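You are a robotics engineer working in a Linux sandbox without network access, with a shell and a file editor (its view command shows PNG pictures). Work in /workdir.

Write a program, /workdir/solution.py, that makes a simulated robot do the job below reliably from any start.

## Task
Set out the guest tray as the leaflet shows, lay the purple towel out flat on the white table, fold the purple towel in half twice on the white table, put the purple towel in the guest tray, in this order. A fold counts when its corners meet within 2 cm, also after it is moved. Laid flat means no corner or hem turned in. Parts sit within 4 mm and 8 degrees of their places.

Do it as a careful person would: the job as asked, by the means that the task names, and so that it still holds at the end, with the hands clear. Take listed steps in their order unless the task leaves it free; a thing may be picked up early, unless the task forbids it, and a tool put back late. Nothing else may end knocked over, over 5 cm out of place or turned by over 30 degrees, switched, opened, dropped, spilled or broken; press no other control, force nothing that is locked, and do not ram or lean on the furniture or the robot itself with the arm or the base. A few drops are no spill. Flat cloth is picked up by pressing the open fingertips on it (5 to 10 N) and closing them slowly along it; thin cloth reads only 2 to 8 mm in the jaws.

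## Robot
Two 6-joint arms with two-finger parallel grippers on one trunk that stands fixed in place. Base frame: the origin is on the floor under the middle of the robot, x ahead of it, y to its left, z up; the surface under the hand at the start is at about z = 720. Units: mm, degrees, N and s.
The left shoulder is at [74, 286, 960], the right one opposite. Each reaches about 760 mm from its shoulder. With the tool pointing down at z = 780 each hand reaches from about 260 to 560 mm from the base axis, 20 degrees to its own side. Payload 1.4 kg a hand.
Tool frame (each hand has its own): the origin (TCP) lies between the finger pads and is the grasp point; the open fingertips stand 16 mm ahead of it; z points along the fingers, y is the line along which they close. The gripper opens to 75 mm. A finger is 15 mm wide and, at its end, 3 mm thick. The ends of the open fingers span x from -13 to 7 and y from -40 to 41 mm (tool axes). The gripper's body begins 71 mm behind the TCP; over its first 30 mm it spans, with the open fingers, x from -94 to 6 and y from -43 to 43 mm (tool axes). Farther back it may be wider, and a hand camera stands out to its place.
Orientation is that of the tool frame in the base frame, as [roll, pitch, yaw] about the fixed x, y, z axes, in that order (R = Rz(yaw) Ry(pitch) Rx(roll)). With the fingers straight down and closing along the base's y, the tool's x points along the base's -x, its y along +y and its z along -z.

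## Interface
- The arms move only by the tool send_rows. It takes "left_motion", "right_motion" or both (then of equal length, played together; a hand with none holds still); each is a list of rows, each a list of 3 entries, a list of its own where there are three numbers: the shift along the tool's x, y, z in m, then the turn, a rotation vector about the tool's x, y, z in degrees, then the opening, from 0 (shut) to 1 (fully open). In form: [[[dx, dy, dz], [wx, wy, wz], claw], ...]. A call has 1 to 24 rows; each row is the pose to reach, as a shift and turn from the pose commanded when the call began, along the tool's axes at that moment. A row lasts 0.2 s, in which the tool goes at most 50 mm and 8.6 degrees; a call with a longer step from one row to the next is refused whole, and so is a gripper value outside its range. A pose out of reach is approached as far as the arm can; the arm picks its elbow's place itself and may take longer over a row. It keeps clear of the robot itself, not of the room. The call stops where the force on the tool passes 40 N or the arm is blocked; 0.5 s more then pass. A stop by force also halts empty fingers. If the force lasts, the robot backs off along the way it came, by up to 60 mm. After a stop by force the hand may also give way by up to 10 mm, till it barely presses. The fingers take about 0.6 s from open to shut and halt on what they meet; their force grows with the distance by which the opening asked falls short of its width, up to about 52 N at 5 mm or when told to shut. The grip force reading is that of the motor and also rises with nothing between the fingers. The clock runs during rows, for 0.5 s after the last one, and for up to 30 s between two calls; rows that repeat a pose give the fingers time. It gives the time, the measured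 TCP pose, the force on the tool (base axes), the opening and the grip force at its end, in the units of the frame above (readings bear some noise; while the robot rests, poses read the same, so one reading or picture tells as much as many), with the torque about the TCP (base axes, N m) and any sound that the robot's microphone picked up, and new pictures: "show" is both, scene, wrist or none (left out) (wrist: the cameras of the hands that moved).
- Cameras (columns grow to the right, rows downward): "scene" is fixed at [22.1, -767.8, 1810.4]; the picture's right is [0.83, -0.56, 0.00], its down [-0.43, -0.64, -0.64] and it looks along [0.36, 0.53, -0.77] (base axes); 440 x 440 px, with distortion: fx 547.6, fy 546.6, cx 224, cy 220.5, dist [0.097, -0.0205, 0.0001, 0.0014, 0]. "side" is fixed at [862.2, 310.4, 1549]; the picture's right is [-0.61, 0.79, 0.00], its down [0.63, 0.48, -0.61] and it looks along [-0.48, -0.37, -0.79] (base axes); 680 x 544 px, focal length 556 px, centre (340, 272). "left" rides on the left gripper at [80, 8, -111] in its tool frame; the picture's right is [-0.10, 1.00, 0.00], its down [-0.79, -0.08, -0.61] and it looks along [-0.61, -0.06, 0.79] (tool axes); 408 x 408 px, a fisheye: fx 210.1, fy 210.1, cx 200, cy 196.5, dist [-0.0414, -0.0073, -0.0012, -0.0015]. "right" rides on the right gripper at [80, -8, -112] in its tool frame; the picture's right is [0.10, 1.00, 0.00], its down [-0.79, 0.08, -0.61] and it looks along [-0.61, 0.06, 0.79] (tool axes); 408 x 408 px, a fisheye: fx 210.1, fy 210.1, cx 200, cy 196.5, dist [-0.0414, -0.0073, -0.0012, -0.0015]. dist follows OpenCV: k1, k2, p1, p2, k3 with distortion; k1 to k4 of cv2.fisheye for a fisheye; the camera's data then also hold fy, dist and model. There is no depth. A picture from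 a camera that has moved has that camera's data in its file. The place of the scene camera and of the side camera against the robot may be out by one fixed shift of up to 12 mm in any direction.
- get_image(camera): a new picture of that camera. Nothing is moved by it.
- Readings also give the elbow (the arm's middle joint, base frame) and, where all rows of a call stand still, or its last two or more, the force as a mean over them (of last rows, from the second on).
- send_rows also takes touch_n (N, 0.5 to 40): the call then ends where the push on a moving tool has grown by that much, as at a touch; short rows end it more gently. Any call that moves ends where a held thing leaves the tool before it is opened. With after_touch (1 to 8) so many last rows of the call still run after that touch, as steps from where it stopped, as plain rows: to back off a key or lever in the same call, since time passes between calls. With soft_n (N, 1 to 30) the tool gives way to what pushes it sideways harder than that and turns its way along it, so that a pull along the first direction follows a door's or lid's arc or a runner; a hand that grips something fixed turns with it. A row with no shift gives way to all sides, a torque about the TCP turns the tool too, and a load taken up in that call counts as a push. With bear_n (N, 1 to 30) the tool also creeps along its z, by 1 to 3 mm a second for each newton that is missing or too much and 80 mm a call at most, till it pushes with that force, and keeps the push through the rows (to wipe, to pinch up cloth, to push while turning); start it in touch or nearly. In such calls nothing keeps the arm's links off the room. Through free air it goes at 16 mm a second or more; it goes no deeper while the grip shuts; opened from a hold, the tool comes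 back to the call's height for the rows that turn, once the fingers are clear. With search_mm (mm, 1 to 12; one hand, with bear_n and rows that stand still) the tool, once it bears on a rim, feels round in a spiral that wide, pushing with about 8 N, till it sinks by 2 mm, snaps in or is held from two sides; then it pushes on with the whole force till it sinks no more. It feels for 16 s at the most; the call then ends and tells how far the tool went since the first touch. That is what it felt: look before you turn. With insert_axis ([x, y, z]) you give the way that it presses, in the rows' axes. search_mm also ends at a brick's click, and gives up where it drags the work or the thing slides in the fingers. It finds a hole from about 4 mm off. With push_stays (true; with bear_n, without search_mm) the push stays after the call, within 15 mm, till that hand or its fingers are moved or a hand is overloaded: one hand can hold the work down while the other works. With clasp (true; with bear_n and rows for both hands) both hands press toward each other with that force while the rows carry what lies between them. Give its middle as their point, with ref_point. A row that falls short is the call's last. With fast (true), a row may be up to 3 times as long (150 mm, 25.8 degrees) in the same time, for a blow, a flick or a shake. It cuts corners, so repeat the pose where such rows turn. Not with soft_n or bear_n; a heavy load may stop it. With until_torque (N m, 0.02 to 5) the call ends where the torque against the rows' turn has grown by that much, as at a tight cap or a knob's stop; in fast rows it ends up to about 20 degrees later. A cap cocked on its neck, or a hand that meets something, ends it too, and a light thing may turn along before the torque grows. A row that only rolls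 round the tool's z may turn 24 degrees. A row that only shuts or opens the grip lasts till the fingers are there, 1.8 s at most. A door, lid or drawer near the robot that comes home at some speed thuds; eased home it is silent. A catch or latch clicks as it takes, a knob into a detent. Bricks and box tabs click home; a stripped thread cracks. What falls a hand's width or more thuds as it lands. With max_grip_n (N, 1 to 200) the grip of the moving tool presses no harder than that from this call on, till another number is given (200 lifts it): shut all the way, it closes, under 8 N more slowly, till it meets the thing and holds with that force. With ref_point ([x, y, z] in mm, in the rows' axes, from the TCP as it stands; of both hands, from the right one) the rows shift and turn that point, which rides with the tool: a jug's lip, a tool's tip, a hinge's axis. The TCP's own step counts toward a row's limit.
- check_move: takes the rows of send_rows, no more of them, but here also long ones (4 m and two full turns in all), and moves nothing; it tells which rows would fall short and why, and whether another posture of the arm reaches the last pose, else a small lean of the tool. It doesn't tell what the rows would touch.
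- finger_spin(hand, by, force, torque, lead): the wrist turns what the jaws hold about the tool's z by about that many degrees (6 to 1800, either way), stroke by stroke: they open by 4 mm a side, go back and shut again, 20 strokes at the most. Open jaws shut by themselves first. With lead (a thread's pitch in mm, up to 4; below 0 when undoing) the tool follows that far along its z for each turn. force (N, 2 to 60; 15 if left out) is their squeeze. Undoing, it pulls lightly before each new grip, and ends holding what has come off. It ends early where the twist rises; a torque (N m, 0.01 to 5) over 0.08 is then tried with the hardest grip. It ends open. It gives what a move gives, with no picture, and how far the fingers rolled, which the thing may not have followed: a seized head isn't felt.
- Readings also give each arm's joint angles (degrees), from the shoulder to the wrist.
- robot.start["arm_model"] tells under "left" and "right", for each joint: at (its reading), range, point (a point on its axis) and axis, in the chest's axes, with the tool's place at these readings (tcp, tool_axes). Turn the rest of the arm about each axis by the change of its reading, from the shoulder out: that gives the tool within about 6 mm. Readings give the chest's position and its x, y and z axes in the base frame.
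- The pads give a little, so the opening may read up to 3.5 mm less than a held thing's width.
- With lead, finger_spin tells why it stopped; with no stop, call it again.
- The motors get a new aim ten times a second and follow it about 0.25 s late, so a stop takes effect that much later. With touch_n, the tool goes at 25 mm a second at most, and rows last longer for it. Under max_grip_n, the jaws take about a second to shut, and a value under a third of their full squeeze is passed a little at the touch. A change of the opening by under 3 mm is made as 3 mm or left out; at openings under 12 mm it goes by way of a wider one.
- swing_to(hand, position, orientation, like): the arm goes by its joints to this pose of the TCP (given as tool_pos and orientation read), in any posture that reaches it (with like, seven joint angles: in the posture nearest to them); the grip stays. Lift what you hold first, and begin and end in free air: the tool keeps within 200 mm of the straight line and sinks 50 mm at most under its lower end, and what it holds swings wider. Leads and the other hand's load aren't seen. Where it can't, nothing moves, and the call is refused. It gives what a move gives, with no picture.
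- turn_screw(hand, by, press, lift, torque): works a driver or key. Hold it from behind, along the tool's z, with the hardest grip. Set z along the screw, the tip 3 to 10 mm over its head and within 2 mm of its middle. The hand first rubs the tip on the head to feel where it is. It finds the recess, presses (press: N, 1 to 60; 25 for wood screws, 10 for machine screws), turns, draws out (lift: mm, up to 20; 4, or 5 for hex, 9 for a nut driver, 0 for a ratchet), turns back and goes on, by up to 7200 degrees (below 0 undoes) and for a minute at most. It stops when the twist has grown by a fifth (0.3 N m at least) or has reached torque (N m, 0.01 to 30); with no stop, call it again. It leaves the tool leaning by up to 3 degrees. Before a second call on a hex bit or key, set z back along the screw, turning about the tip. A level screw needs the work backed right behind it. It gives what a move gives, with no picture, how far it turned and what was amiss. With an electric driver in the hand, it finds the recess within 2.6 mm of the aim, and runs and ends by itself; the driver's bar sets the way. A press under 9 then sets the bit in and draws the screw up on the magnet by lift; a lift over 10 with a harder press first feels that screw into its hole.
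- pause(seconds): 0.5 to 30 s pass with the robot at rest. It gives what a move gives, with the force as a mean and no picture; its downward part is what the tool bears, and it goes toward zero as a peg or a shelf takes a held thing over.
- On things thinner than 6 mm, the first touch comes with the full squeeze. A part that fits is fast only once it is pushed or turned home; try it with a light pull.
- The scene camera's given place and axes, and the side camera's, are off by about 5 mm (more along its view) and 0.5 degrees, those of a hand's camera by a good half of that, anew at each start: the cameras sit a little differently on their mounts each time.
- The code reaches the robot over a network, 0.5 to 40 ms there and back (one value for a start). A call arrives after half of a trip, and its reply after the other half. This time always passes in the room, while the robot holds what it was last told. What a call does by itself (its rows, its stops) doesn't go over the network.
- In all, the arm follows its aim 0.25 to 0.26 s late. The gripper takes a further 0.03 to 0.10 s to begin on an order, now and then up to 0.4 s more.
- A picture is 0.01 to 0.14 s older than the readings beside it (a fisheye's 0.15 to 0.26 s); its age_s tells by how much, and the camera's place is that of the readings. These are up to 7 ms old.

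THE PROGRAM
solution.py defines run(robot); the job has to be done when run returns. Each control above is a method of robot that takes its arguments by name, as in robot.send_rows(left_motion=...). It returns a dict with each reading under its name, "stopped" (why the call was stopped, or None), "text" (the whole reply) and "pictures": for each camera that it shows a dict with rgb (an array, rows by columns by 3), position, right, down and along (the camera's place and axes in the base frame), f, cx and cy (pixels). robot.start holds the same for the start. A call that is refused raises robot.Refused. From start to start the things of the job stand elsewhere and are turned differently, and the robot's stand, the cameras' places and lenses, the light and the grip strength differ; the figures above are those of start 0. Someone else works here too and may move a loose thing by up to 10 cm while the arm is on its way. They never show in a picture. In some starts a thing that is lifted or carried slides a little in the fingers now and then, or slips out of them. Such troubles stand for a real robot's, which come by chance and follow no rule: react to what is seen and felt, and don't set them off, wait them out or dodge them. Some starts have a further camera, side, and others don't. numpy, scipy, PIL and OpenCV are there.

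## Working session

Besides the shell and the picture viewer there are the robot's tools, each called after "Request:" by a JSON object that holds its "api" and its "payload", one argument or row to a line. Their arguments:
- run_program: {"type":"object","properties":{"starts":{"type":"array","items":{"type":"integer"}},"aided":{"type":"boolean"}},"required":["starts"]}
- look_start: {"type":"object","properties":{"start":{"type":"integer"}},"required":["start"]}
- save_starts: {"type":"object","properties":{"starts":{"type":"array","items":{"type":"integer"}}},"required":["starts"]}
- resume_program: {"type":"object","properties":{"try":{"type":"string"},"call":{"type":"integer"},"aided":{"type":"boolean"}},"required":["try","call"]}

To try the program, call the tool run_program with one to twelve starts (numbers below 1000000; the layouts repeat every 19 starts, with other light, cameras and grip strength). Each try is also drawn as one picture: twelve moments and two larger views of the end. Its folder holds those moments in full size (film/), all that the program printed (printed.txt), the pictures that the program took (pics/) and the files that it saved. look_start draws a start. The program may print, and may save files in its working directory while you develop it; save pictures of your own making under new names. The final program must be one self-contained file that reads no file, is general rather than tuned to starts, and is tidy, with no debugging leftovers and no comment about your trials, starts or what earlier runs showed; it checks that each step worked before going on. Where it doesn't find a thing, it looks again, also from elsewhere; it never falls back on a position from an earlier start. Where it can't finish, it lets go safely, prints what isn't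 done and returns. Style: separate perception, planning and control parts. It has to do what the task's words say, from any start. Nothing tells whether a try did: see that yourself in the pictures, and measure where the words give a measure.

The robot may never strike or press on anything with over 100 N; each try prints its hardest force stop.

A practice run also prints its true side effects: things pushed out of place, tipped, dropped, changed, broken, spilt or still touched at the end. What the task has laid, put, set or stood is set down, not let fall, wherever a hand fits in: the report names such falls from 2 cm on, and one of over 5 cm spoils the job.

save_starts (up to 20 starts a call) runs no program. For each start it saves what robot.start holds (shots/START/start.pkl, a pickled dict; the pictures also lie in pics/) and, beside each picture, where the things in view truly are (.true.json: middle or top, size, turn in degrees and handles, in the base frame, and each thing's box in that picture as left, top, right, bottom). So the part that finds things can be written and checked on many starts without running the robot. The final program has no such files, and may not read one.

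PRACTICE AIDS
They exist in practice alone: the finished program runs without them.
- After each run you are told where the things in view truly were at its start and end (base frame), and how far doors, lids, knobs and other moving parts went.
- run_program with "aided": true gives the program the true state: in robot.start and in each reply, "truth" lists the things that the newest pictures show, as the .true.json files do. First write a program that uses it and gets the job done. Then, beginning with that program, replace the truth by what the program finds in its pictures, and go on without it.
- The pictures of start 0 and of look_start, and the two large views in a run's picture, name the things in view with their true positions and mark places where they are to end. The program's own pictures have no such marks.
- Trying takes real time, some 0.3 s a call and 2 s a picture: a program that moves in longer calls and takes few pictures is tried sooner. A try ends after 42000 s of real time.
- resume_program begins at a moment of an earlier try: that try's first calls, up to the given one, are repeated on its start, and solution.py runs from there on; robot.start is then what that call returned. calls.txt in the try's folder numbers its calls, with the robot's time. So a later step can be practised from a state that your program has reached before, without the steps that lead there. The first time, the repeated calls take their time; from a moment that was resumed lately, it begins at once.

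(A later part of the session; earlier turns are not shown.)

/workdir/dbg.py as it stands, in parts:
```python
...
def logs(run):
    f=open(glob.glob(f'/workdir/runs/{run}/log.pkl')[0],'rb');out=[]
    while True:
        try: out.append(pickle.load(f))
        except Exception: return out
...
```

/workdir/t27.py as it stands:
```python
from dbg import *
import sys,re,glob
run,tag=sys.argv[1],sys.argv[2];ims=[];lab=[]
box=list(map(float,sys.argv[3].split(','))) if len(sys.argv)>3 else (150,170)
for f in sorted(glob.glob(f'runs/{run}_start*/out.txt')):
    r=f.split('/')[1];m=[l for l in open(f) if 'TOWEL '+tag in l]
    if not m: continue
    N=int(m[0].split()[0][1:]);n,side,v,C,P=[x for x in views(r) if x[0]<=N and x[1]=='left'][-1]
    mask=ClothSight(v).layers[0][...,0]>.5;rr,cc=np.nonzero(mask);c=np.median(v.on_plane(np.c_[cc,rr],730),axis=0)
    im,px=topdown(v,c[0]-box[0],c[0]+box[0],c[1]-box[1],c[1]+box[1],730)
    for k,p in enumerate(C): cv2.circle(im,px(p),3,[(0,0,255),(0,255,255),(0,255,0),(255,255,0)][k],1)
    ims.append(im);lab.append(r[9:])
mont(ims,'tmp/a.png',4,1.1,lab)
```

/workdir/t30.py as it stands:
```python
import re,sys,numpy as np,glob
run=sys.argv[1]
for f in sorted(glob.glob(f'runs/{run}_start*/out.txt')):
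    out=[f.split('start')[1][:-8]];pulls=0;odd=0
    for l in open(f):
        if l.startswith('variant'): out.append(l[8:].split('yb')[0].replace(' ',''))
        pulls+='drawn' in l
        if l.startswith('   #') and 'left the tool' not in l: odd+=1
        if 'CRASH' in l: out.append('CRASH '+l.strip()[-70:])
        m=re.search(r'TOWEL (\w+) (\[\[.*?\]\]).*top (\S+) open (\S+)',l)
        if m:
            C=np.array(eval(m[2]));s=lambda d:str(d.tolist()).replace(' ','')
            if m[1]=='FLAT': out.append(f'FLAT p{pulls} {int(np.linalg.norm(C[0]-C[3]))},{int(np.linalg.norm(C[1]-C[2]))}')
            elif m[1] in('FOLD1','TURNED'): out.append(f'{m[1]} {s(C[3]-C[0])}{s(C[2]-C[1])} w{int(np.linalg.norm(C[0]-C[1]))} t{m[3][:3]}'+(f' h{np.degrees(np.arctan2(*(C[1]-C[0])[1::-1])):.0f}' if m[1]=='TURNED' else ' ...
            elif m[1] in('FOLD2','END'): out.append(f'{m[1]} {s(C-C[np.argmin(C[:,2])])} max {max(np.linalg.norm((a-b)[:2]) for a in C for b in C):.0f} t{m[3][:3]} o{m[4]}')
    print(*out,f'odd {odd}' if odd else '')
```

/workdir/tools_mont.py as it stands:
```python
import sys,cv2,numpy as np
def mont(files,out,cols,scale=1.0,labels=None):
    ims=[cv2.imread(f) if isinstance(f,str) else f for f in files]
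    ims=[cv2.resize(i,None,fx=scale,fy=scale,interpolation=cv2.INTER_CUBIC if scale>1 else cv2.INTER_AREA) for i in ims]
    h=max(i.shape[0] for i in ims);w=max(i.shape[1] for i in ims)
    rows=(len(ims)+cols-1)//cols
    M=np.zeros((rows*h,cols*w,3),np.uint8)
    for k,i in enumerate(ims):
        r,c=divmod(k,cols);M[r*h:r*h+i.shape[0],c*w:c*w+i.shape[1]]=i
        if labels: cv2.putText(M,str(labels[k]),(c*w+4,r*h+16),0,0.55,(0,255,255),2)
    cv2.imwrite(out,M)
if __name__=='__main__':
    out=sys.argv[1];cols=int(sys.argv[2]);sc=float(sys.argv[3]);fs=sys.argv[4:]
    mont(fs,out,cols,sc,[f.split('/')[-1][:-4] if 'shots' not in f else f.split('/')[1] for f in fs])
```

Request:
{"api": "run_program", "payload": {
  "starts": [2,3,7,9,16,0,5,15,1,12,17,18],
  "aided": true
}}

```text
start 2: the program ran to its end; ended at 202 s after 140 calls; force stops 0; side effects: none; picture: runs/017_start2/film.png
truly, at the start (base frame, mm): small shampoo bottle middle [415.0, -435.0, 770.0], turned -83.0 degrees; small conditioner bottle middle [488.0, -356.0, 770.0], turned -94.0 degrees; small body wash bottle middle [480.0, -435.0, 770.0], turned -97.0 degrees; small lotion bottle middle [415.0, -365.0, 770.0], turned -97.0 degrees; china soap dish middle [325.0, -373.0, 736.0], turned -88.0 degrees; guest soap middle [240.0, -445.0, 739.0], turned -92.0 degrees; cotton pad jar middle [354.0, -460.0, 756.0], turned -68.0 degrees; wooden jar lid middle [228.0, -370.0, 737.0], turned -88.0 degrees; purple towel middle [569.0, 234.0, 733.0], its own corners [[618.0, 57.0, 727.0], [711.0, 312.0, 723.0], [489.0, 411.0, 725.0], [426.0, 160.0, 723.0]], 54% lying open; white table top [565.0, -310.0, 720.0], turned -90.0 degrees; guest tray top [355.0, -105.0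, 734.0], turned -90.0 degrees; bamboo guest tray middle [355.0, -162.0, 741.0], turned -90.0 degrees; green work board middle [345.0, -240.0, 724.0], turned -90.0 degrees
truly, at the end (base frame, mm): small shampoo bottle middle [415.0, -435.0, 770.0], turned -83.0 degrees; small conditioner bottle middle [488.0, -356.0, 770.0], turned -94.0 degrees; small body wash bottle middle [480.0, -435.0, 770.0], turned -97.0 degrees; small lotion bottle middle [415.0, -365.0, 770.0], turned -97.0 degrees; china soap dish middle [325.0, -373.0, 736.0], turned -88.0 degrees; guest soap middle [240.0, -445.0, 739.0], turned -92.0 degrees; cotton pad jar middle [354.0, -460.0, 756.0], turned -68.0 degrees; wooden jar lid middle [228.0, -370.0, 737.0], turned -88.0 degrees; purple towel middle [346.0, 4.0, 757.0], its own corners [[310.0, -100.0, 737.0], [365.0, 7.0, 723.0], [371.0, 3.0, 725.0], [371.0, -52.0, 738.0]], 23% lying open; white table top [565.0, -310.0, 720.0], turned -90.0 degrees; guest tray top [355.0, -105.0, 734.0], turned -90.0 degrees; bamboo guest tray middle [355.0, -162.0, 741.0], turned -90.0 degrees; green work board middle [345.0, -240.0, 724.0], turned -90.0 degrees; guest tray leaflet middle [666.0, -341.0, 853.0], turned -91.0 degrees

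start 3: the program ran to its end; ended at 183 s after 129 calls; force stops 0; side effects: none; picture: runs/017_start3/film.png
truly, at the start (base frame, mm): small shampoo bottle middle [415.0, -535.0, 770.0], turned -83.0 degrees; small conditioner bottle middle [472.0, -473.0, 770.0], turned -117.0 degrees; small body wash bottle middle [494.0, -548.0, 770.0], turned 58.0 degrees; small lotion bottle middle [415.0, -465.0, 770.0], turned -97.0 degrees; china soap dish middle [325.0, -473.0, 736.0], turned -88.0 degrees; guest soap middle [240.0, -545.0, 739.0], turned -92.0 degrees; cotton pad jar middle [308.0, -548.0, 756.0], turned 90.0 degrees; wooden jar lid middle [228.0, -470.0, 737.0], turned -88.0 degrees; purple towel middle [564.0, 101.0, 733.0], its own corners [[630.0, -70.0, 727.0], [698.0, 193.0, 723.0], [467.0, 269.0, 725.0], [429.0, 14.0, 723.0]], 54% lying open; white table top [565.0, -410.0, 720.0], turned -90.0 degrees; guest tray top [355.0, -205.0, 734.0], turned -90.0 degrees; bamboo guest tray middle [355.0, -262.0, 741.0], turned -90.0 degrees; green work board middle [345.0, -340.0, 724.0], turned -90.0 degrees
truly, at the end (base frame, mm): small shampoo bottle middle [415.0, -535.0, 770.0], turned -83.0 degrees; small conditioner bottle middle [472.0, -473.0, 770.0], turned -117.0 degrees; small body wash bottle middle [494.0, -548.0, 770.0], turned 58.0 degrees; small lotion bottle middle [415.0, -465.0, 770.0], turned -97.0 degrees; china soap dish middle [325.0, -473.0, 736.0], turned -88.0 degrees; guest soap middle [240.0, -545.0, 739.0], turned -92.0 degrees; cotton pad jar middle [308.0, -548.0, 756.0], turned 90.0 degrees; wooden jar lid middle [228.0, -470.0, 737.0], turned -88.0 degrees; purple towel middle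 [406.0, -203.0, 753.0], its own corners [[281.0, -225.0, 742.0], [381.0, -77.0, 737.0], [347.0, -266.0, 737.0], [278.0, -239.0, 737.0]], 30% lying open; white table top [565.0, -410.0, 720.0], turned -90.0 degrees; guest tray top [355.0, -205.0, 734.0], turned -90.0 degrees; bamboo guest tray middle [355.0, -262.0, 741.0], turned -90.0 degrees; green work board middle [345.0, -340.0, 724.0], turned -90.0 degrees; guest tray leaflet middle [680.0, -424.0, 853.0], turned -94.0 degrees

start 7: the program ran to its end; ended at 206 s after 149 calls; force stops 0; side effects: none; picture: runs/017_start7/film.png
truly, at the start (base frame, mm): small shampoo bottle middle [402.0, -365.0, 770.0], turned -173.0 degrees; small conditioner bottle middle [480.0, -265.0, 770.0], turned -84.0 degrees; small body wash bottle middle [480.0, -335.0, 770.0], turned -97.0 degrees; small lotion bottle middle [415.0, -265.0, 770.0], turned -97.0 degrees; china soap dish middle [325.0, -273.0, 736.0], turned -88.0 degrees; guest soap middle [240.0, -345.0, 739.0], turned -92.0 degrees; cotton pad jar middle [337.0, -353.0, 756.0], turned -90.0 degrees; wooden jar lid middle [228.0, -270.0, 737.0], turned -88.0 degrees; purple towel middle [464.0, 329.0, 733.0], its own corners [[498.0, 149.0, 727.0], [612.0, 396.0, 723.0], [398.0, 512.0, 725.0], [316.0, 268.0, 723.0]], 54% lying open; white table top [565.0, -210.0, 720.0], turned -90.0 degrees; guest tray top [355.0, -5.0, 734.0], turned -90.0 degrees; bamboo guest tray middle [355.0, -62.0, 741.0], turned -90.0 degrees; green work board middle [345.0, -140.0, 724.0], turned -90.0 degrees
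truly, at the end (base frame, mm): small shampoo bottle middle [402.0, -365.0, 770.0], turned -173.0 degrees; small conditioner bottle middle [480.0, -265.0, 770.0], turned -84.0 degrees; small body wash bottle middle [480.0, -335.0, 770.0], turned -97.0 degrees; small lotion bottle middle [415.0, -265.0, 770.0], turned -97.0 degrees; china soap dish middle [325.0, -273.0, 736.0], turned -88.0 degrees; guest soap middle [240.0, -345.0, 739.0], turned -92.0 degrees; cotton pad jar middle [337.0, -353.0, 756.0], turned -90.0 degrees; wooden jar lid middle [228.0, -270.0, 737.0], turned -88.0 degrees; purple towel middle [443.0, 64.0, 757.0], its own corners [[422.0, -44.0, 743.0], [376.0, 104.0, 728.0], [374.0, -11.0, 737.0], [428.0, -52.0, 737.0]], 23% lying open; white table top [565.0, -210.0, 720.0], turned -90.0 degrees; guest tray top [355.0, -5.0, 734.0], turned -90.0 degrees; bamboo guest tray middle [355.0, -62.0, 741.0], turned -90.0 degrees; green work board middle [345.0, -140.0, 724.0], turned -90.0 degrees; guest tray leaflet middle [671.0, -221.0, 853.0], turned -104.0 degrees

start 9: the program ran to its end; ended at 184 s after 131 calls; force stops 0; side effects: none; picture: runs/017_start9/film.png
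truly, at the start (base frame, mm): small shampoo bottle middle [515.0, -335.0, 770.0], turned -83.0 degrees; small conditioner bottle middle [580.0, -265.0, 770.0], turned -84.0 degrees; small body wash bottle middle [580.0, -335.0, 770.0], turned -97.0 degrees; small lotion bottle middle [515.0, -265.0, 770.0], turned -97.0 degrees; china soap dish middle [425.0, -273.0, 736.0], turned -88.0 degrees; guest soap middle [367.0, -366.0, 739.0], turned 102.0 degrees; cotton pad jar middle [437.0, -353.0, 756.0], turned -90.0 degrees; wooden jar lid middle [328.0, -270.0, 737.0], turned -88.0 degrees; purple towel middle [586.0, 359.0, 733.0], its own corners [[662.0, 192.0, 727.0], [714.0, 458.0, 723.0], [479.0, 522.0, 725.0], [456.0, 265.0, 723.0]], 54% lying open; guest tray top [455.0, -5.0, 734.0], turned -90.0 degrees; bamboo guest tray middle [455.0, -62.0, 741.0], turned -90.0 degrees; green work board middle [445.0, -140.0, 724.0], turned -90.0 degrees
truly, at the end (base frame, mm): small shampoo bottle middle [515.0, -335.0, 770.0], turned -83.0 degrees; small conditioner bottle middle [580.0, -265.0, 770.0], turned -84.0 degrees; small body wash bottle middle [580.0, -335.0, 770.0], turned -97.0 degrees; small lotion bottle middle [515.0, -265.0, 770.0], turned -97.0 degrees; china soap dish middle [425.0, -273.0, 736.0], turned -88.0 degrees; guest soap middle [367.0, -366.0, 739.0], turned 102.0 degrees; cotton pad jar middle [437.0, -353.0, 756.0], turned -90.0 degrees; wooden jar lid middle [328.0, -270.0, 737.0], turned -88.0 degrees; purple towel middle [397.0, 58.0, 770.0], its own corners [[368.0, -21.0, 737.0], [418.0, 35.0, 736.0], [404.0, 8.0, 736.0], [418.0, -7.0, 737.0]], 16% lying open; white table top [665.0, -210.0, 720.0], turned -90.0 degrees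; guest tray top [455.0, -5.0, 734.0], turned -90.0 degrees; bamboo guest tray middle [455.0, -62.0, 741.0], turned -90.0 degrees; green work board middle [445.0, -140.0, 724.0], turned -90.0 degrees; guest tray leaflet middle [742.0, -105.0, 853.0], turned -89.0 degrees

start 16: the program ran to its end; ended at 182 s after 128 calls; force stops 0; side effects: none; picture: runs/017_start16/film.png
truly, at the start (base frame, mm): small shampoo bottle middle [415.0, -335.0, 770.0], turned -83.0 degrees; small conditioner bottle middle [494.0, -282.0, 770.0], turned -4.0 degrees; small body wash bottle middle [480.0, -335.0, 770.0], turned -97.0 degrees; small lotion bottle middle [415.0, -265.0, 770.0], turned -97.0 degrees; china soap dish middle [325.0, -273.0, 736.0], turned -88.0 degrees; guest soap middle [240.0, -345.0, 739.0], turned -92.0 degrees; cotton pad jar middle [337.0, -353.0, 756.0], turned -90.0 degrees; wooden jar lid middle [228.0, -270.0, 737.0], turned -88.0 degrees; purple towel middle [537.0, 313.0, 733.0], its own corners [[638.0, 160.0, 727.0], [647.0, 431.0, 723.0], [405.0, 456.0, 725.0], [424.0, 199.0, 723.0]], 55% lying open; white table top [565.0, -210.0, 720.0], turned -90.0 degrees; guest tray top [355.0, -5.0, 734.0], turned -90.0 degrees; bamboo guest tray middle [355.0, -62.0, 741.0], turned -90.0 degrees; green work board middle [345.0, -140.0, 724.0], turned -90.0 degrees
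truly, at the end (base frame, mm): small shampoo bottle middle [415.0, -335.0, 770.0], turned -83.0 degrees; small conditioner bottle middle [494.0, -282.0, 770.0], turned -4.0 degrees; small body wash bottle middle [480.0, -335.0, 770.0], turned -97.0 degrees; small lotion bottle middle [415.0, -265.0, 770.0], turned -97.0 degrees; china soap dish middle [325.0, -273.0, 736.0], turned -88.0 degrees; guest soap middle [240.0, -345.0, 739.0], turned -92.0 degrees; cotton pad jar middle [337.0, -353.0, 756.0], turned -90.0 degrees; wooden jar lid middle [228.0, -270.0, 737.0], turned -88.0 degrees; purple towel middle [331.0, 108.0, 760.0], its own corners [[215.0, 137.0, 723.0], [414.0, 111.0, 723.0], [427.0, 108.0, 737.0], [431.0, 72.0, 747.0]], 17% lying open; white table top [565.0, -210.0, 720.0], turned -90.0 degrees; guest tray top [355.0, -5.0, 734.0], turned -90.0 degrees; bamboo guest tray middle [355.0, -62.0, 741.0], turned -90.0 degrees; green work board middle [345.0, -140.0, 724.0], turned -90.0 degrees; guest tray leaflet middle [700.0, -156.0, 853.0], turned -93.0 degrees

start 0: the program ran to its end; ended at 172 s after 127 calls; force stops 0; side effects: none; picture: runs/017_start0/film.png
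truly, at the start (base frame, mm): small shampoo bottle middle [465.0, -385.0, 770.0], turned -83.0 degrees; small conditioner bottle middle [530.0, -315.0, 770.0], turned -84.0 degrees; small body wash bottle middle [530.0, -385.0, 770.0], turned -97.0 degrees; small lotion bottle middle [465.0, -315.0, 770.0], turned -97.0 degrees; china soap dish middle [375.0, -323.0, 736.0], turned -88.0 degrees; guest soap middle [290.0, -395.0, 739.0], turned -92.0 degrees; cotton pad jar middle [387.0, -403.0, 756.0], turned -90.0 degrees; wooden jar lid middle [278.0, -320.0, 737.0], turned -88.0 degrees; purple towel middle [584.0, 277.0, 733.0], its own corners [[713.0, 147.0, 727.0], [669.0, 414.0, 723.0], [427.0, 391.0, 725.0], [495.0, 143.0, 723.0]], 53% lying open; white table top [615.0, -260.0, 720.0], turned -90.0 degrees; guest tray top [405.0, -55.0, 734.0], turned -90.0 degrees; green work board middle [395.0, -190.0, 724.0], turned -90.0 degrees; bamboo guest tray middle [405.0, -112.0, 741.0], turned -90.0 degrees; guest tray leaflet middle [755.0, -262.0, 853.0], turned -97.0 degrees
truly, at the end (base frame, mm): small shampoo bottle middle [465.0, -385.0, 770.0], turned -83.0 degrees; small conditioner bottle middle [530.0, -315.0, 770.0], turned -84.0 degrees; small body wash bottle middle [530.0, -385.0, 770.0], turned -97.0 degrees; small lotion bottle middle [465.0, -315.0, 770.0], turned -97.0 degrees; china soap dish middle [375.0, -323.0, 736.0], turned -88.0 degrees; guest soap middle [290.0, -395.0, 739.0], turned -92.0 degrees; cotton pad jar middle [387.0, -403.0, 756.0], turned -90.0 degrees; wooden jar lid middle [278.0, -320.0, 737.0], turned -88.0 degrees; purple towel middle [494.0, -65.0, 764.0], its own corners [[471.0, 51.0, 762.0], [453.0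, -139.0, 760.0], [447.0, -135.0, 760.0], [469.0, -166.0, 757.0]], 24% lying open; white table top [615.0, -260.0, 720.0], turned -90.0 degrees; guest tray top [405.0, -55.0, 734.0], turned -90.0 degrees; bamboo guest tray middle [405.0, -112.0, 741.0], turned -90.0 degrees; green work board middle [395.0, -190.0, 724.0], turned -90.0 degrees; guest tray leaflet middle [755.0, -262.0, 853.0], turned -97.0 degrees

start 5: the program ran to its end; ended at 182 s after 128 calls; force stops 0; side effects: none; picture: runs/017_start5/film.png
truly, at the start (base frame, mm): small shampoo bottle middle [412.0, -472.0, 770.0], turned -106.0 degrees; small conditioner bottle middle [480.0, -415.0, 770.0], turned -84.0 degrees; small body wash bottle middle [480.0, -485.0, 770.0], turned -97.0 degrees; small lotion bottle middle [415.0, -415.0, 770.0], turned -97.0 degrees; china soap dish middle [325.0, -423.0, 736.0], turned -88.0 degrees; guest soap middle [240.0, -495.0, 739.0], turned -92.0 degrees; cotton pad jar middle [337.0, -503.0, 756.0], turned -90.0 degrees; wooden jar lid middle [228.0, -420.0, 737.0], turned -88.0 degrees; purple towel middle [529.0, 171.0, 733.0], its own corners [[549.0, -11.0, 727.0], [681.0, 226.0, 723.0], [477.0, 358.0, 725.0], [376.0, 121.0, 723.0]], 54% lying open; white table top [565.0, -360.0, 720.0], turned -90.0 degrees; guest tray top [355.0, -155.0, 734.0], turned -90.0 degrees; green work board middle [345.0, -290.0, 724.0], turned -90.0 degrees; bamboo guest tray middle [355.0, -212.0, 741.0], turned -90.0 degrees; guest tray leaflet middle [673.0, -268.0, 853.0], turned -99.0 degrees
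truly, at the end (base frame, mm): small shampoo bottle middle [412.0, -472.0, 770.0], turned -106.0 degrees; small conditioner bottle middle [480.0, -415.0, 770.0], turned -84.0 degrees; small body wash bottle middle [480.0, -485.0, 770.0], turned -97.0 degrees; small lotion bottle middle [415.0, -415.0, 770.0], turned -97.0 degrees; china soap dish middle [325.0, -423.0, 736.0], turned -88.0 degrees; guest soap middle [240.0, -495.0, 739.0], turned -92.0 degrees; cotton pad jar middle [337.0, -503.0, 756.0], turned -90.0 degrees; wooden jar lid middle [228.0, -420.0, 737.0], turned -88.0 degrees; purple towel middle [445.0, -138.0, 762.0], its own corners [[398.0, -35.0, 754.0], [392.0, -133.0, 737.0], [412.0, -159.0, 737.0], [420.0, -225.0, 742.0]], 23% lying open; white table top [565.0, -360.0, 720.0], turned -90.0 degrees; guest tray top [355.0, -155.0, 734.0], turned -90.0 degrees; bamboo guest tray middle [355.0, -212.0, 741.0], turned -90.0 degrees; green work board middle [345.0, -290.0, 724.0], turned -90.0 degrees; guest tray leaflet middle [673.0, -268.0, 853.0], turned -99.0 degrees

start 15: the program ran to its end; ended at 180 s after 130 calls; force stops 0; side effects: none; picture: runs/017_start15/film.png
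truly, at the start (base frame, mm): small shampoo bottle middle [465.0, -485.0, 770.0], turned -83.0 degrees; small conditioner bottle middle [536.0, -403.0, 770.0], turned 105.0 degrees; small body wash bottle middle [531.0, -505.0, 770.0], turned 138.0 degrees; small lotion bottle middle [448.0, -434.0, 770.0], turned -6.0 degrees; china soap dish middle [375.0, -423.0, 736.0], turned -88.0 degrees; guest soap middle [290.0, -495.0, 739.0], turned -92.0 degrees; cotton pad jar middle [387.0, -503.0, 756.0], turned -90.0 degrees; wooden jar lid middle [278.0, -420.0, 737.0], turned -88.0 degrees; purple towel middle [588.0, 177.0, 733.0], its own corners [[658.0, 8.0, 727.0], [719.0, 272.0, 723.0], [486.0, 343.0, 725.0], [455.0, 87.0, 723.0]], 54% lying open; white table top [615.0, -360.0, 720.0], turned -90.0 degrees; guest tray top [405.0, -155.0, 734.0], turned -90.0 degrees; bamboo guest tray middle [405.0, -212.0, 741.0], turned -90.0 degrees; green work board middle [395.0, -290.0, 724.0], turned -90.0 degrees
truly, at the end (base frame, mm): small shampoo bottle middle [465.0, -485.0, 770.0], turned -83.0 degrees; small conditioner bottle middle [536.0, -403.0, 770.0], turned 105.0 degrees; small body wash bottle middle [531.0, -505.0, 770.0], turned 138.0 degrees; small lotion bottle middle [448.0, -434.0, 770.0], turned -6.0 degrees; china soap dish middle [375.0, -423.0, 736.0], turned -88.0 degrees; guest soap middle [290.0, -495.0, 739.0], turned -92.0 degrees; cotton pad jar middle [387.0, -503.0, 756.0], turned -90.0 degrees; wooden jar lid middle [278.0, -420.0, 737.0], turned -88.0 degrees; purple towel middle [349.0, -67.0, 769.0], its own corners [[281.0, 5.0, 741.0], [390.0, -80.0, 742.0], [377.0, -108.0, 737.0], [360.0, -151.0, 738.0]], 18% lying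 open; white table top [615.0, -360.0, 720.0], turned -90.0 degrees; guest tray top [405.0, -155.0, 734.0], turned -90.0 degrees; bamboo guest tray middle [405.0, -212.0, 741.0], turned -90.0 degrees; green work board middle [395.0, -290.0, 724.0], turned -90.0 degrees; guest tray leaflet middle [736.0, -355.0, 853.0], turned -75.0 degrees

start 1: the program ran to its end; ended at 246 s after 172 calls; force stops 1, the hardest at 40 N; side effects: none; picture: runs/017_start1/film.png
truly, at the start (base frame, mm): small shampoo bottle middle [420.0, -409.0, 770.0], turned 45.0 degrees; small conditioner bottle middle [495.0, -301.0, 770.0], turned 177.0 degrees; small body wash bottle middle [480.0, -385.0, 770.0], turned -97.0 degrees; small lotion bottle middle [396.0, -299.0, 770.0], turned -4.0 degrees; china soap dish middle [325.0, -323.0, 736.0], turned -88.0 degrees; guest soap middle [240.0, -395.0, 739.0], turned -92.0 degrees; cotton pad jar middle [337.0, -403.0, 756.0], turned -90.0 degrees; wooden jar lid middle [228.0, -320.0, 737.0], turned -88.0 degrees; purple towel middle [547.0, 276.0, 733.0], its own corners [[581.0, 96.0, 727.0], [695.0, 342.0, 723.0], [482.0, 459.0, 725.0], [399.0, 215.0, 723.0]], 54% lying open; white table top [565.0, -260.0, 720.0], turned -90.0 degrees; guest tray top [355.0, -55.0, 734.0], turned -90.0 degrees; bamboo guest tray middle [355.0, -112.0, 741.0], turned -90.0 degrees; green work board middle [345.0, -190.0, 724.0], turned -90.0 degrees; guest tray leaflet middle [648.0, -135.0, 853.0], turned -89.0 degrees
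truly, at the end (base frame, mm): small shampoo bottle middle [420.0, -409.0, 770.0], turned 45.0 degrees; small conditioner bottle middle [495.0, -301.0, 770.0], turned 177.0 degrees; small body wash bottle middle [480.0, -385.0, 770.0], turned -97.0 degrees; small lotion bottle middle [396.0, -299.0, 770.0], turned -4.0 degrees; china soap dish middle [325.0, -323.0, 736.0], turned -88.0 degrees; guest soap middle [240.0, -395.0, 739.0], turned -92.0 degrees; cotton pad jar middle [337.0, -403.0, 756.0], turned -90.0 degrees; wooden jar lid middle [228.0, -320.0, 737.0], turned -88.0 degrees; purple towel middle [318.0, 32.0, 774.0], its own corners [[315.0, -36.0, 737.0], [359.0, 8.0, 737.0], [351.0, -7.0, 736.0], [338.0, -44.0, 737.0]], 13% lying open; white table top [565.0, -260.0, 720.0], turned -90.0 degrees; guest tray top [355.0, -55.0, 734.0], turned -90.0 degrees; bamboo guest tray middle [355.0, -112.0, 741.0], turned -90.0 degrees; green work board middle [345.0, -190.0, 724.0], turned -90.0 degrees; guest tray leaflet middle [648.0, -135.0, 853.0], turned -89.0 degrees

start 12: the program ran to its end; ended at 160 s after 100 calls; force stops 2, the hardest at 40 N; side effects: none; picture: runs/017_start12/film.png
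truly, at the start (base frame, mm): small shampoo bottle middle [407.0, -429.0, 770.0], turned -24.0 degrees; small conditioner bottle middle [475.0, -351.0, 770.0], turned 54.0 degrees; small body wash bottle middle [480.0, -435.0, 770.0], turned -97.0 degrees; small lotion bottle middle [415.0, -365.0, 770.0], turned -97.0 degrees; china soap dish middle [325.0, -373.0, 736.0], turned -88.0 degrees; guest soap middle [240.0, -445.0, 739.0], turned -92.0 degrees; cotton pad jar middle [337.0, -453.0, 756.0], turned -90.0 degrees; wooden jar lid middle [228.0, -370.0, 737.0], turned -88.0 degrees; purple towel middle [529.0, 217.0, 733.0], its own corners [[585.0, 42.0, 727.0], [668.0, 300.0, 723.0], [442.0, 391.0, 725.0], [389.0, 138.0, 723.0]], 54% lying open; white table top [565.0, -310.0, 720.0], turned -90.0 degrees; guest tray top [355.0, -105.0, 734.0], turned -90.0 degrees; bamboo guest tray middle [355.0, -162.0, 741.0], turned -90.0 degrees; green work board middle [345.0, -240.0, 724.0], turned -90.0 degrees
truly, at the end (base frame, mm): small shampoo bottle middle [407.0, -429.0, 770.0], turned -24.0 degrees; small conditioner bottle middle [475.0, -351.0, 770.0], turned 54.0 degrees; small body wash bottle middle [480.0, -435.0, 770.0], turned -97.0 degrees; small lotion bottle middle [415.0, -365.0, 770.0], turned -97.0 degrees; china soap dish middle [325.0, -373.0, 736.0], turned -88.0 degrees; guest soap middle [240.0, -445.0, 739.0], turned -92.0 degrees; cotton pad jar middle [337.0, -453.0, 756.0], turned -90.0 degrees; wooden jar lid middle [228.0, -370.0, 737.0], turned -88.0 degrees; purple towel middle [592.0, 168.0, 725.0], its own corners [[764.0, 37.0, 727.0], [783.0, 309.0, 723.0], [367.0, 268.0, 725.0], [437.0, 3.0, 723.0]], 93% lying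 open; white table top [565.0, -310.0, 720.0], turned -90.0 degrees; guest tray top [355.0, -105.0, 734.0], turned -90.0 degrees; bamboo guest tray middle [355.0, -162.0, 741.0], turned -90.0 degrees; green work board middle [345.0, -240.0, 724.0], turned -90.0 degrees; guest tray leaflet middle [651.0, -344.0, 853.0], turned -91.0 degrees
failed, see out.txt

start 17: the program ran to its end; ended at 185 s after 137 calls; force stops 0; side effects: none; picture: runs/017_start17/film.png
truly, at the start (base frame, mm): small shampoo bottle middle [415.0, -485.0, 770.0], turned -83.0 degrees; small conditioner bottle middle [480.0, -415.0, 770.0], turned -84.0 degrees; small body wash bottle middle [461.0, -468.0, 770.0], turned 93.0 degrees; small lotion bottle middle [415.0, -415.0, 770.0], turned -97.0 degrees; china soap dish middle [325.0, -423.0, 736.0], turned -88.0 degrees; guest soap middle [262.0, -506.0, 739.0], turned 169.0 degrees; cotton pad jar middle [337.0, -503.0, 756.0], turned -90.0 degrees; wooden jar lid middle [228.0, -420.0, 737.0], turned -88.0 degrees; purple towel middle [559.0, 180.0, 733.0], its own corners [[576.0, -3.0, 727.0], [712.0, 232.0, 723.0], [511.0, 368.0, 725.0], [406.0, 132.0, 723.0]], 54% lying open; white table top [565.0, -360.0, 720.0], turned -90.0 degrees; guest tray top [355.0, -155.0, 734.0], turned -90.0 degrees; green work board middle [345.0, -290.0, 724.0], turned -90.0 degrees; bamboo guest tray middle [355.0, -212.0, 741.0], turned -90.0 degrees; guest tray leaflet middle [698.0, -356.0, 853.0], turned -74.0 degrees
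truly, at the end (base frame, mm): small shampoo bottle middle [415.0, -485.0, 770.0], turned -83.0 degrees; small conditioner bottle middle [480.0, -415.0, 770.0], turned -84.0 degrees; small body wash bottle middle [461.0, -468.0, 770.0], turned 93.0 degrees; small lotion bottle middle [415.0, -415.0, 770.0], turned -97.0 degrees; china soap dish middle [325.0, -423.0, 736.0], turned -88.0 degrees; guest soap middle [262.0, -506.0, 739.0], turned 169.0 degrees; cotton pad jar middle [337.0, -503.0, 756.0], turned -90.0 degrees; wooden jar lid middle [228.0, -420.0, 737.0], turned -88.0 degrees; purple towel middle [308.0, -88.0, 774.0], its own corners [[281.0, -156.0, 737.0], [348.0, -85.0, 738.0], [337.0, -107.0, 736.0], [322.0, -150.0, 736.0]], 14% lying open; white table top [565.0, -360.0, 720.0], turned -90.0 degrees; guest tray top [355.0, -155.0, 734.0], turned -90.0 degrees; bamboo guest tray middle [355.0, -212.0, 741.0], turned -90.0 degrees; green work board middle [345.0, -290.0, 724.0], turned -90.0 degrees; guest tray leaflet middle [698.0, -356.0, 853.0], turned -74.0 degrees

start 18: the program ran to its end; ended at 180 s after 129 calls; force stops 0; side effects: none; picture: runs/017_start18/film.png
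truly, at the start (base frame, mm): small shampoo bottle middle [428.0, -343.0, 770.0], turned 45.0 degrees; small conditioner bottle middle [480.0, -265.0, 770.0], turned -84.0 degrees; small body wash bottle middle [491.0, -368.0, 770.0], turned 47.0 degrees; small lotion bottle middle [415.0, -265.0, 770.0], turned -97.0 degrees; china soap dish middle [325.0, -273.0, 736.0], turned -88.0 degrees; guest soap middle [272.0, -354.0, 739.0], turned -6.0 degrees; cotton pad jar middle [337.0, -353.0, 756.0], turned -90.0 degrees; wooden jar lid middle [228.0, -270.0, 737.0], turned -88.0 degrees; purple towel middle [481.0, 336.0, 733.0], its own corners [[573.0, 177.0, 727.0], [598.0, 447.0, 723.0], [358.0, 486.0, 725.0], [362.0, 228.0, 723.0]], 53% lying open; white table top [565.0, -210.0, 720.0], turned -90.0 degrees; guest tray top [355.0, -5.0, 734.0], turned -90.0 degrees; bamboo guest tray middle [355.0, -62.0, 741.0], turned -90.0 degrees; green work board middle [345.0, -140.0, 724.0], turned -90.0 degrees; guest tray leaflet middle [646.0, -248.0, 853.0], turned -88.0 degrees
truly, at the end (base frame, mm): small shampoo bottle middle [428.0, -343.0, 770.0], turned 45.0 degrees; small conditioner bottle middle [480.0, -265.0, 770.0], turned -84.0 degrees; small body wash bottle middle [491.0, -368.0, 770.0], turned 47.0 degrees; small lotion bottle middle [415.0, -265.0, 770.0], turned -97.0 degrees; china soap dish middle [325.0, -273.0, 736.0], turned -88.0 degrees; guest soap middle [272.0, -354.0, 739.0], turned -6.0 degrees; cotton pad jar middle [337.0, -353.0, 756.0], turned -90.0 degrees; wooden jar lid middle [228.0, -270.0, 737.0], turned -88.0 degrees; purple towel middle [431.0, 18.0, 761.0], its own corners [[394.0, -57.0, 755.0], [376.0, -40.0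, 737.0], [361.0, -36.0, 737.0], [409.0, -84.0, 737.0]], 20% lying open; white table top [565.0, -210.0, 720.0], turned -90.0 degrees; guest tray top [355.0, -5.0, 734.0], turned -90.0 degrees; bamboo guest tray middle [355.0, -62.0, 741.0], turned -90.0 degrees; green work board middle [345.0, -140.0, 724.0], turned -90.0 degrees; guest tray leaflet middle [646.0, -248.0, 853.0], turned -88.0 degrees
```

```bash
cd /workdir; python t30.py 017 | cut -c1-330; python t27.py 017 FOLD2
```

```text
0 (32,-1,4,(25,-20),10) FLAT p1 413,408 FOLD1 [3,-6,14][5,-5,6] w269 t738 TURNED [-5,-2,14][-5,-5,5] w271 t738 h3 FOLD2 [[0,0,0],[190,-105,0],[184,-110,5],[219,-88,0]] max 236 t767 o0.31 END [[2,217,5],[-16,27,3],[-22,31,3],[0,0,0]] max 217 t805 o0.24 odd 4
1 (40,1,0,(20,-25),10) FLAT p6 413,415 FOLD1 [3,0,14][8,-3,3] w272 t739 TURNED [-1,-4,14][-3,-8,3] w271 t739 h8 FOLD2 [[6,6,26],[0,0,0],[-3,-7,3],[23,3,7]] max 28 t764 o0.27 END [[-36,-29,1],[8,15,1],[0,0,0],[-13,-37,1]] max 62 t818 o0.13 odd 7
12 (48,-1,4,(25,-20),10) CRASH  line 1208, in lay_flat <run_path>.Trouble: the towel doesn't lie flat odd 6
15 (32,1,4,(25,-20),10) FLAT p2 411,413 FOLD1 [6,0,14][3,0,6] w269 t739 TURNED [2,-6,14][1,-4,6] w272 t739 h7 FOLD2 [[-196,104,7],[0,0,0],[-3,-6,6],[17,9,9]] max 233 t765 o0.31 END [[-96,113,4],[13,28,5],[0,0,0],[-17,-43,1]] max 175 t821 o0.18 odd 6
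16 (32,1,0,(25,-20),10) FLAT p2 411,416 FOLD1 [-6,-4,11][2,-2,7] w270 t738 TURNED [-8,8,12][-2,-2,7] w264 t739 h4 FOLD2 [[-166,66,2],[0,0,0],[4,-3,5],[36,6,6]] max 211 t769 o0.33 END [[0,0,0],[199,-26,0],[212,-29,14],[216,-65,24]] max 226 t815 o0.17 odd 3
17 (32,1,4,(30,-15),10) FLAT p2 408,415 FOLD1 [2,-3,14][4,-8,4] w270 t739 TURNED [-2,-2,14][-6,-4,4] w270 t739 h6 FOLD2 [[-13,13,19],[0,0,0],[-9,-5,5],[23,14,8]] max 37 t760 o0.27 END [[-56,-49,1],[11,22,2],[0,0,0],[-15,-43,0]] max 98 t827 o0.14 odd 6
18 (48,-1,0,(25,-20),10) FLAT p2 409,411 FOLD1 [6,-1,15][13,-2,0] w274 t740 TURNED [-2,-6,15][-1,-12,0] w270 t740 h10 FOLD2 [[-7,1,26],[0,0,0],[-5,-14,0],[24,-2,6]] max 31 t773 o0.29 END [[18,-17,18],[0,0,0],[-15,4,0],[33,-44,0]] max 68 t802 o0.2 odd 4
2 (40,1,4,(25,-20),10) FLAT p3 410,415 FOLD1 [4,-1,15][5,-3,5] w270 t739 TURNED [-5,-5,15][-2,-6,4] w265 t738 h8 FOLD2 [[-5,1,20],[0,0,0],[-2,-6,4],[22,7,11]] max 28 t758 o0.28 END [[-55,-107,14],[0,0,0],[6,-4,2],[6,-59,15]] max 120 t798 o0.23 odd 5
3 (40,-1,0,(25,-20),10) FLAT p2 414,413 FOLD1 [1,-2,15][3,-2,7] w272 t739 TURNED [-3,-1,14][-1,-3,8] w270 t739 h1 FOLD2 [[5,11,28],[0,0,0],[-2,-4,5],[19,8,12]] max 24 t761 o0.27 END [[-100,-148,5],[0,0,0],[-34,-189,0],[-103,-162,0]] max 192 t784 o0.3 odd 3
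5 (32,-1,0,(20,-25),10) FLAT p2 408,415 FOLD1 [3,-2,16][8,-7,4] w273 t739 TURNED [-2,-3,15][-6,-8,4] w272 t739 h7 FOLD2 [[-214,124,3],[0,0,0],[-2,-6,4],[-69,4,20]] max 249 t773 o0.3 END [[6,98,17],[0,0,0],[20,-26,0],[28,-92,5]] max 191 t804 o0.23 odd 5
7 (40,-1,4,(25,-20),10) FLAT p4 413,415 FOLD1 [0,-3,15][10,-4,2] w272 t739 TURNED [-9,3,18][-3,-10,2] w268 t741 h8 FOLD2 [[-8,-3,21],[0,0,0],[-4,-10,2],[24,6,7]] max 33 t759 o0.27 END [[46,-148,15],[0,0,0],[-2,-115,9],[52,-156,9]] max 164 t803 o0.23 odd 5
9 (40,1,4,(30,-15),10) FLAT p2 408,410 FOLD1 [-2,0,17][8,-4,4] w271 t741 TURNED [-1,1,16][-4,-8,4] w273 t740 h5 FOLD2 [[2,5,24],[0,0,0],[-5,-7,4],[22,8,6]] max 31 t764 o0.28 END [[-50,-56,1],[0,0,0],[-14,-27,0],[0,-42,1]] max 75 t819 o0.16 odd 4
```

View /workdir/tmp/a.png

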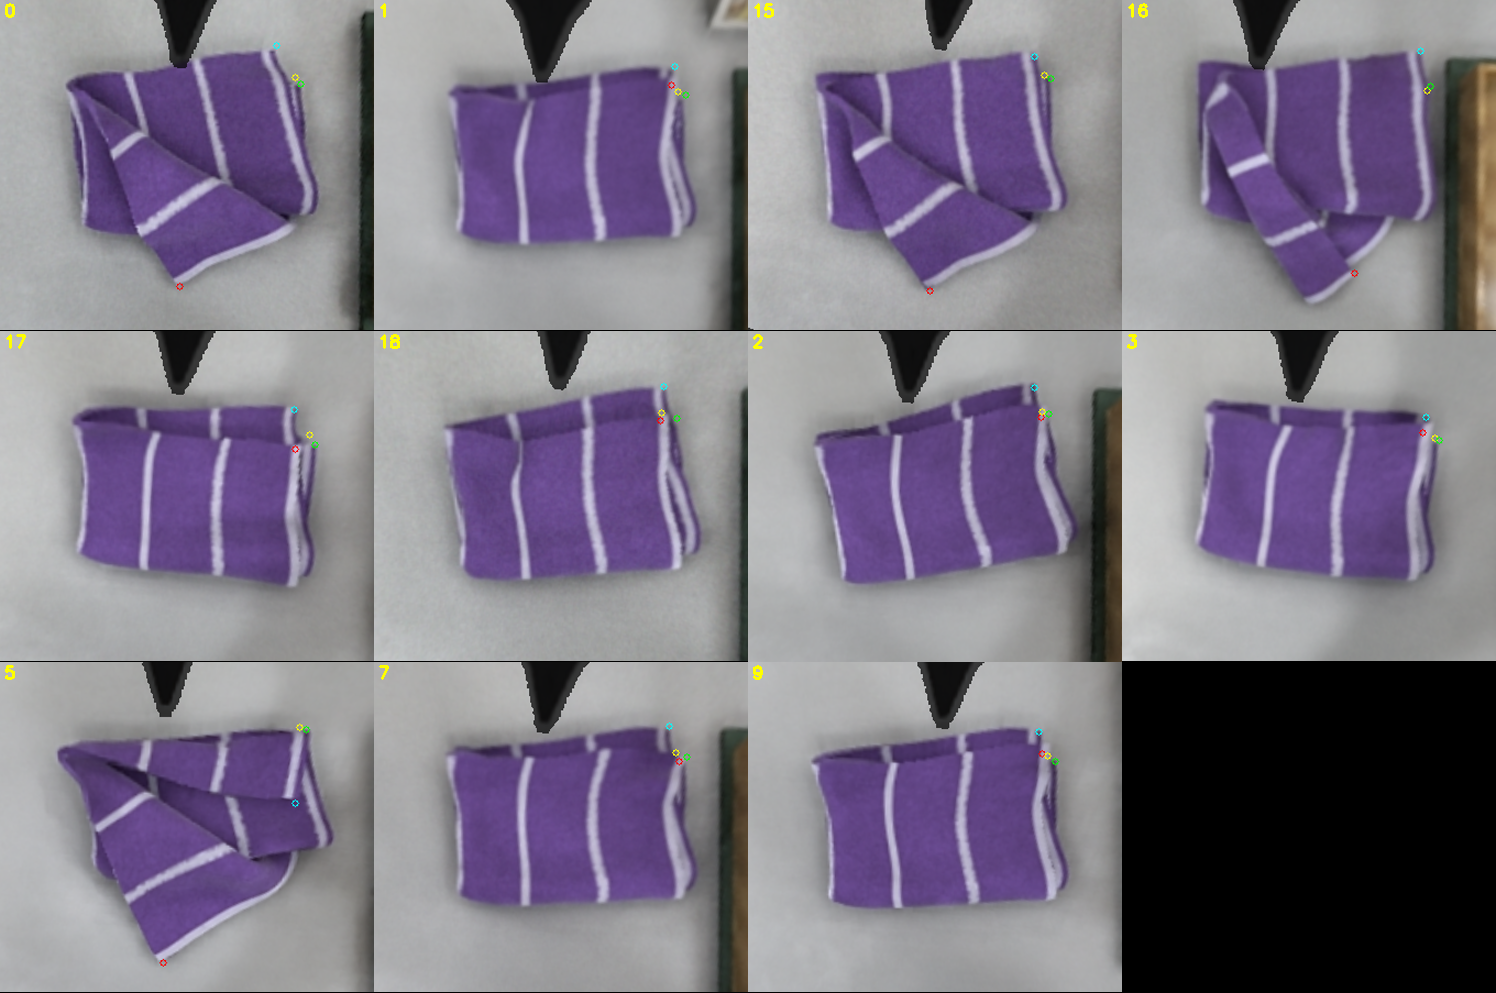

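```bash
cd /workdir; for k in 9 3; do sed -n '/TOWEL TURNED/,$p' runs/017_start$k/out.txt | cut -c1-200 | grep -v goal; done; python - <<'E'
from dbg import *
import re
ims=[];lab=[]
for k in(9,3,2):
    run=f'017_start{k}';T=open(f'runs/{run}/out.txt').read();N=int(re.search(r'#(\d+) \S+ \S+ TOWEL FOLD2',T)[1])
    for n,(name,kw,res) in enumerate(logs(run)):
        if n>N and name=='get_image':
            im=res['pictures'][kw['camera']]['rgb'][:330,:,::-1];ims.append(np.ascontiguousarray((255*(im/255.)**.75).astype(np.uint8)));lab.append(f'{k} {n}{kw["camera"][0]}')
mont(ims,'tmp/a.png',5,.8,lab)
E
```

```text
#90 t=131 w=774 TOWEL TURNED [[318, 150, 724], [590, 174, 723], [586, 166, 727], [317, 151, 740]] sides [273   9 269  16] top 740.0 open 0.51
#93 t=138 w=792 corner [318,153] [319,147] TRUE [[318,150,724],[590,174,723],[586,166,727],[317,151,740]] 0.51
#94 t=138 w=793 corner [309,357] None TRUE [[318,150,724],[590,174,723],[586,166,727],[317,151,740]] 0.51
#96 t=141 w=813 pressed [326,174,726] [-1,-1,15] | [322,333,727] [-3,2,11] |
#99 t=145 w=869 pinched [343,179,727] [-3,-2,7] 8.0 | [341,332,729] [-1,1,9] 7.3 |
#106 t=151 w=950 short right loop -12.4 stripe None tip 64 35 786 w 8.0
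#106 t=151 w=950 short left loop 14.0 stripe None tip 76 26 779 w 7.3
#109 t=152 w=976 short right loop -14.2 stripe None tip 55 50 753 w 8.0
#109 t=152 w=976 short left loop 10.6 stripe None tip 59 23 747 w 7.3
#114 t=164 w=1029 survey [[480,186],[463,393],[337,375],[346,170]] [134,127] [206,208] TRUE [[476,181,747],[474,176,723],[469,169,727],[496,184,729]] 0.28
#114 t=164 w=1029 TOWEL FOLD2 [[476, 181, 747], [474, 176, 723], [469, 169, 727], [496, 184, 729]] sides [24  9 30 27] top 764.0 open 0.28
#117 t=168 w=1052 pressed [396,341,730] [-1,1,11] |
#119 t=173 w=1133 pinched [397,335,731] [0,0,10] 14.7 |
   #121 t=178.4  ['left hand out of reach, approached as far as the arm can:row 21 (row 21: the arm would meet the other arm; short by 3.0 mm and ']
#122 t=178 w=1221 over [374,82,919] 13.4 TRUE [[366,-31,821],[402,17,756],[395,5,766],[387,-23,792]] 0.09
   #124 t=179.2  ['left hand out of reach, approached as far as the arm can:row 1 (row 1: the arm would meet the other arm; short by 18.0 mm and 5']
#125 t=179 w=1240 down [374,82,919] 13.4 [-1,2,-1] TRUE [[371,-31,820],[405,19,756],[399,6,766],[394,-22,791]] 0.09
   #126 t=180.0  ['left hand out of reach, approached as far as the arm can:row 1 (row 1: the arm would meet the other arm; short by 32.0 mm and 5']
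#127 t=182 w=1278 opened [406,73,917] 66.1 [-2,0,0]
   #129 t=184.1  ['left hand out of reach, approached as far as the arm can:row 2 (row 2: the arm would meet the other arm; short by 19.0 mm and 0']
#130 t=184 w=1284 TOWEL END [[368, -21, 737], [418, 35, 736], [404, 8, 736], [418, -7, 737]] sides [75 30 20 51] top 819.0 open 0.16
#87 t=129 w=730 TOWEL TURNED [[278, -10, 725], [548, -5, 723], [547, -8, 731], [275, -11, 739]] sides [270   8 272  14] top 739.0 open 0.51
#90 t=137 w=748 corner [275,-7] [275,-22] TRUE [[278,-10,725],[548,-5,723],[547,-8,731],[275,-11,739]] 0.51
#91 t=137 w=749 corner [284,203] [276,203] TRUE [[278,-10,725],[548,-5,723],[547,-8,731],[275,-11,739]] 0.51
#93 t=140 w=763 pressed [285,4,728] [-3,-1,15] | [286,175,726] [-2,2,12] |
#95 t=143 w=801 pinched [303,10,730] [-3,-2,6] 8.1 | [303,174,727] [-1,1,7] 7.8 |
#102 t=148 w=873 short right loop 4.0 stripe None tip 62 29 784 w 8.1
#102 t=148 w=873 short left loop 22.2 stripe None tip 78 23 781 w 7.4
#105 t=150 w=888 short right loop -0.1 stripe None tip 62 26 780 w 8.1
#105 t=150 w=888 short left loop 11.2 stripe None tip 65 22 779 w 7.4
#108 t=151 w=912 short right loop -3.2 stripe None tip 51 25 750 w 8.1
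#108 t=151 w=912 short left loop 6.3 stripe None tip 51 30 747 w 7.4
#113 t=162 w=955 survey [[488,18],[495,204],[370,215],[345,14]] [142,125] [203,186] TRUE [[474,9,751],[469,-2,723],[467,-6,728],[488,6,735]] 0.27
#113 t=162 w=955 TOWEL FOLD2 [[474, 9, 751], [469, -2, 723], [467, -6, 728], [488, 6, 735]] sides [30  6 25 21] top 761.0 open 0.27
#116 t=167 w=975 pressed [420,61,730] [0,1,10] |
#117 t=169 w=1017 pinched [420,59,729] [-2,1,8] 11.2 |
#121 t=177 w=1121 over [458,-205,911] 10.2 TRUE [[435,-234,952],[375,-94,745],[414,-250,928],[427,-252,959]] 0.16
   #123 t=179.8  ['left hand out of reach, approached as far as the arm can:row 9 (row 9: the arm would meet the other arm; short by 13.0 mm and 2']
#124 t=180 w=1153 down [385,-211,817] 10.2 [1,0,0] TRUE [[366,-255,843],[383,-76,735],[360,-273,802],[362,-276,842]] 0.22
   #125 t=181.1  ['left hand out of reach, approached as far as the arm can:row 1 (row 1: the arm would meet the other arm; short by 5.0 mm and 0.']
#125 t=181 w=1171 opened [385,-211,817] 11.5 [1,0,0]
   #127 t=182.7  ['left hand out of reach, approached as far as the arm can:row 1 (row 1: the arm would meet the other arm; short by 11.0 mm and 0']
#128 t=183 w=1187 TOWEL END [[281, -225, 742], [381, -77, 737], [347, -266, 737], [278, -239, 737]] sides [178 192  74  15] top 784.0 open 0.3
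```

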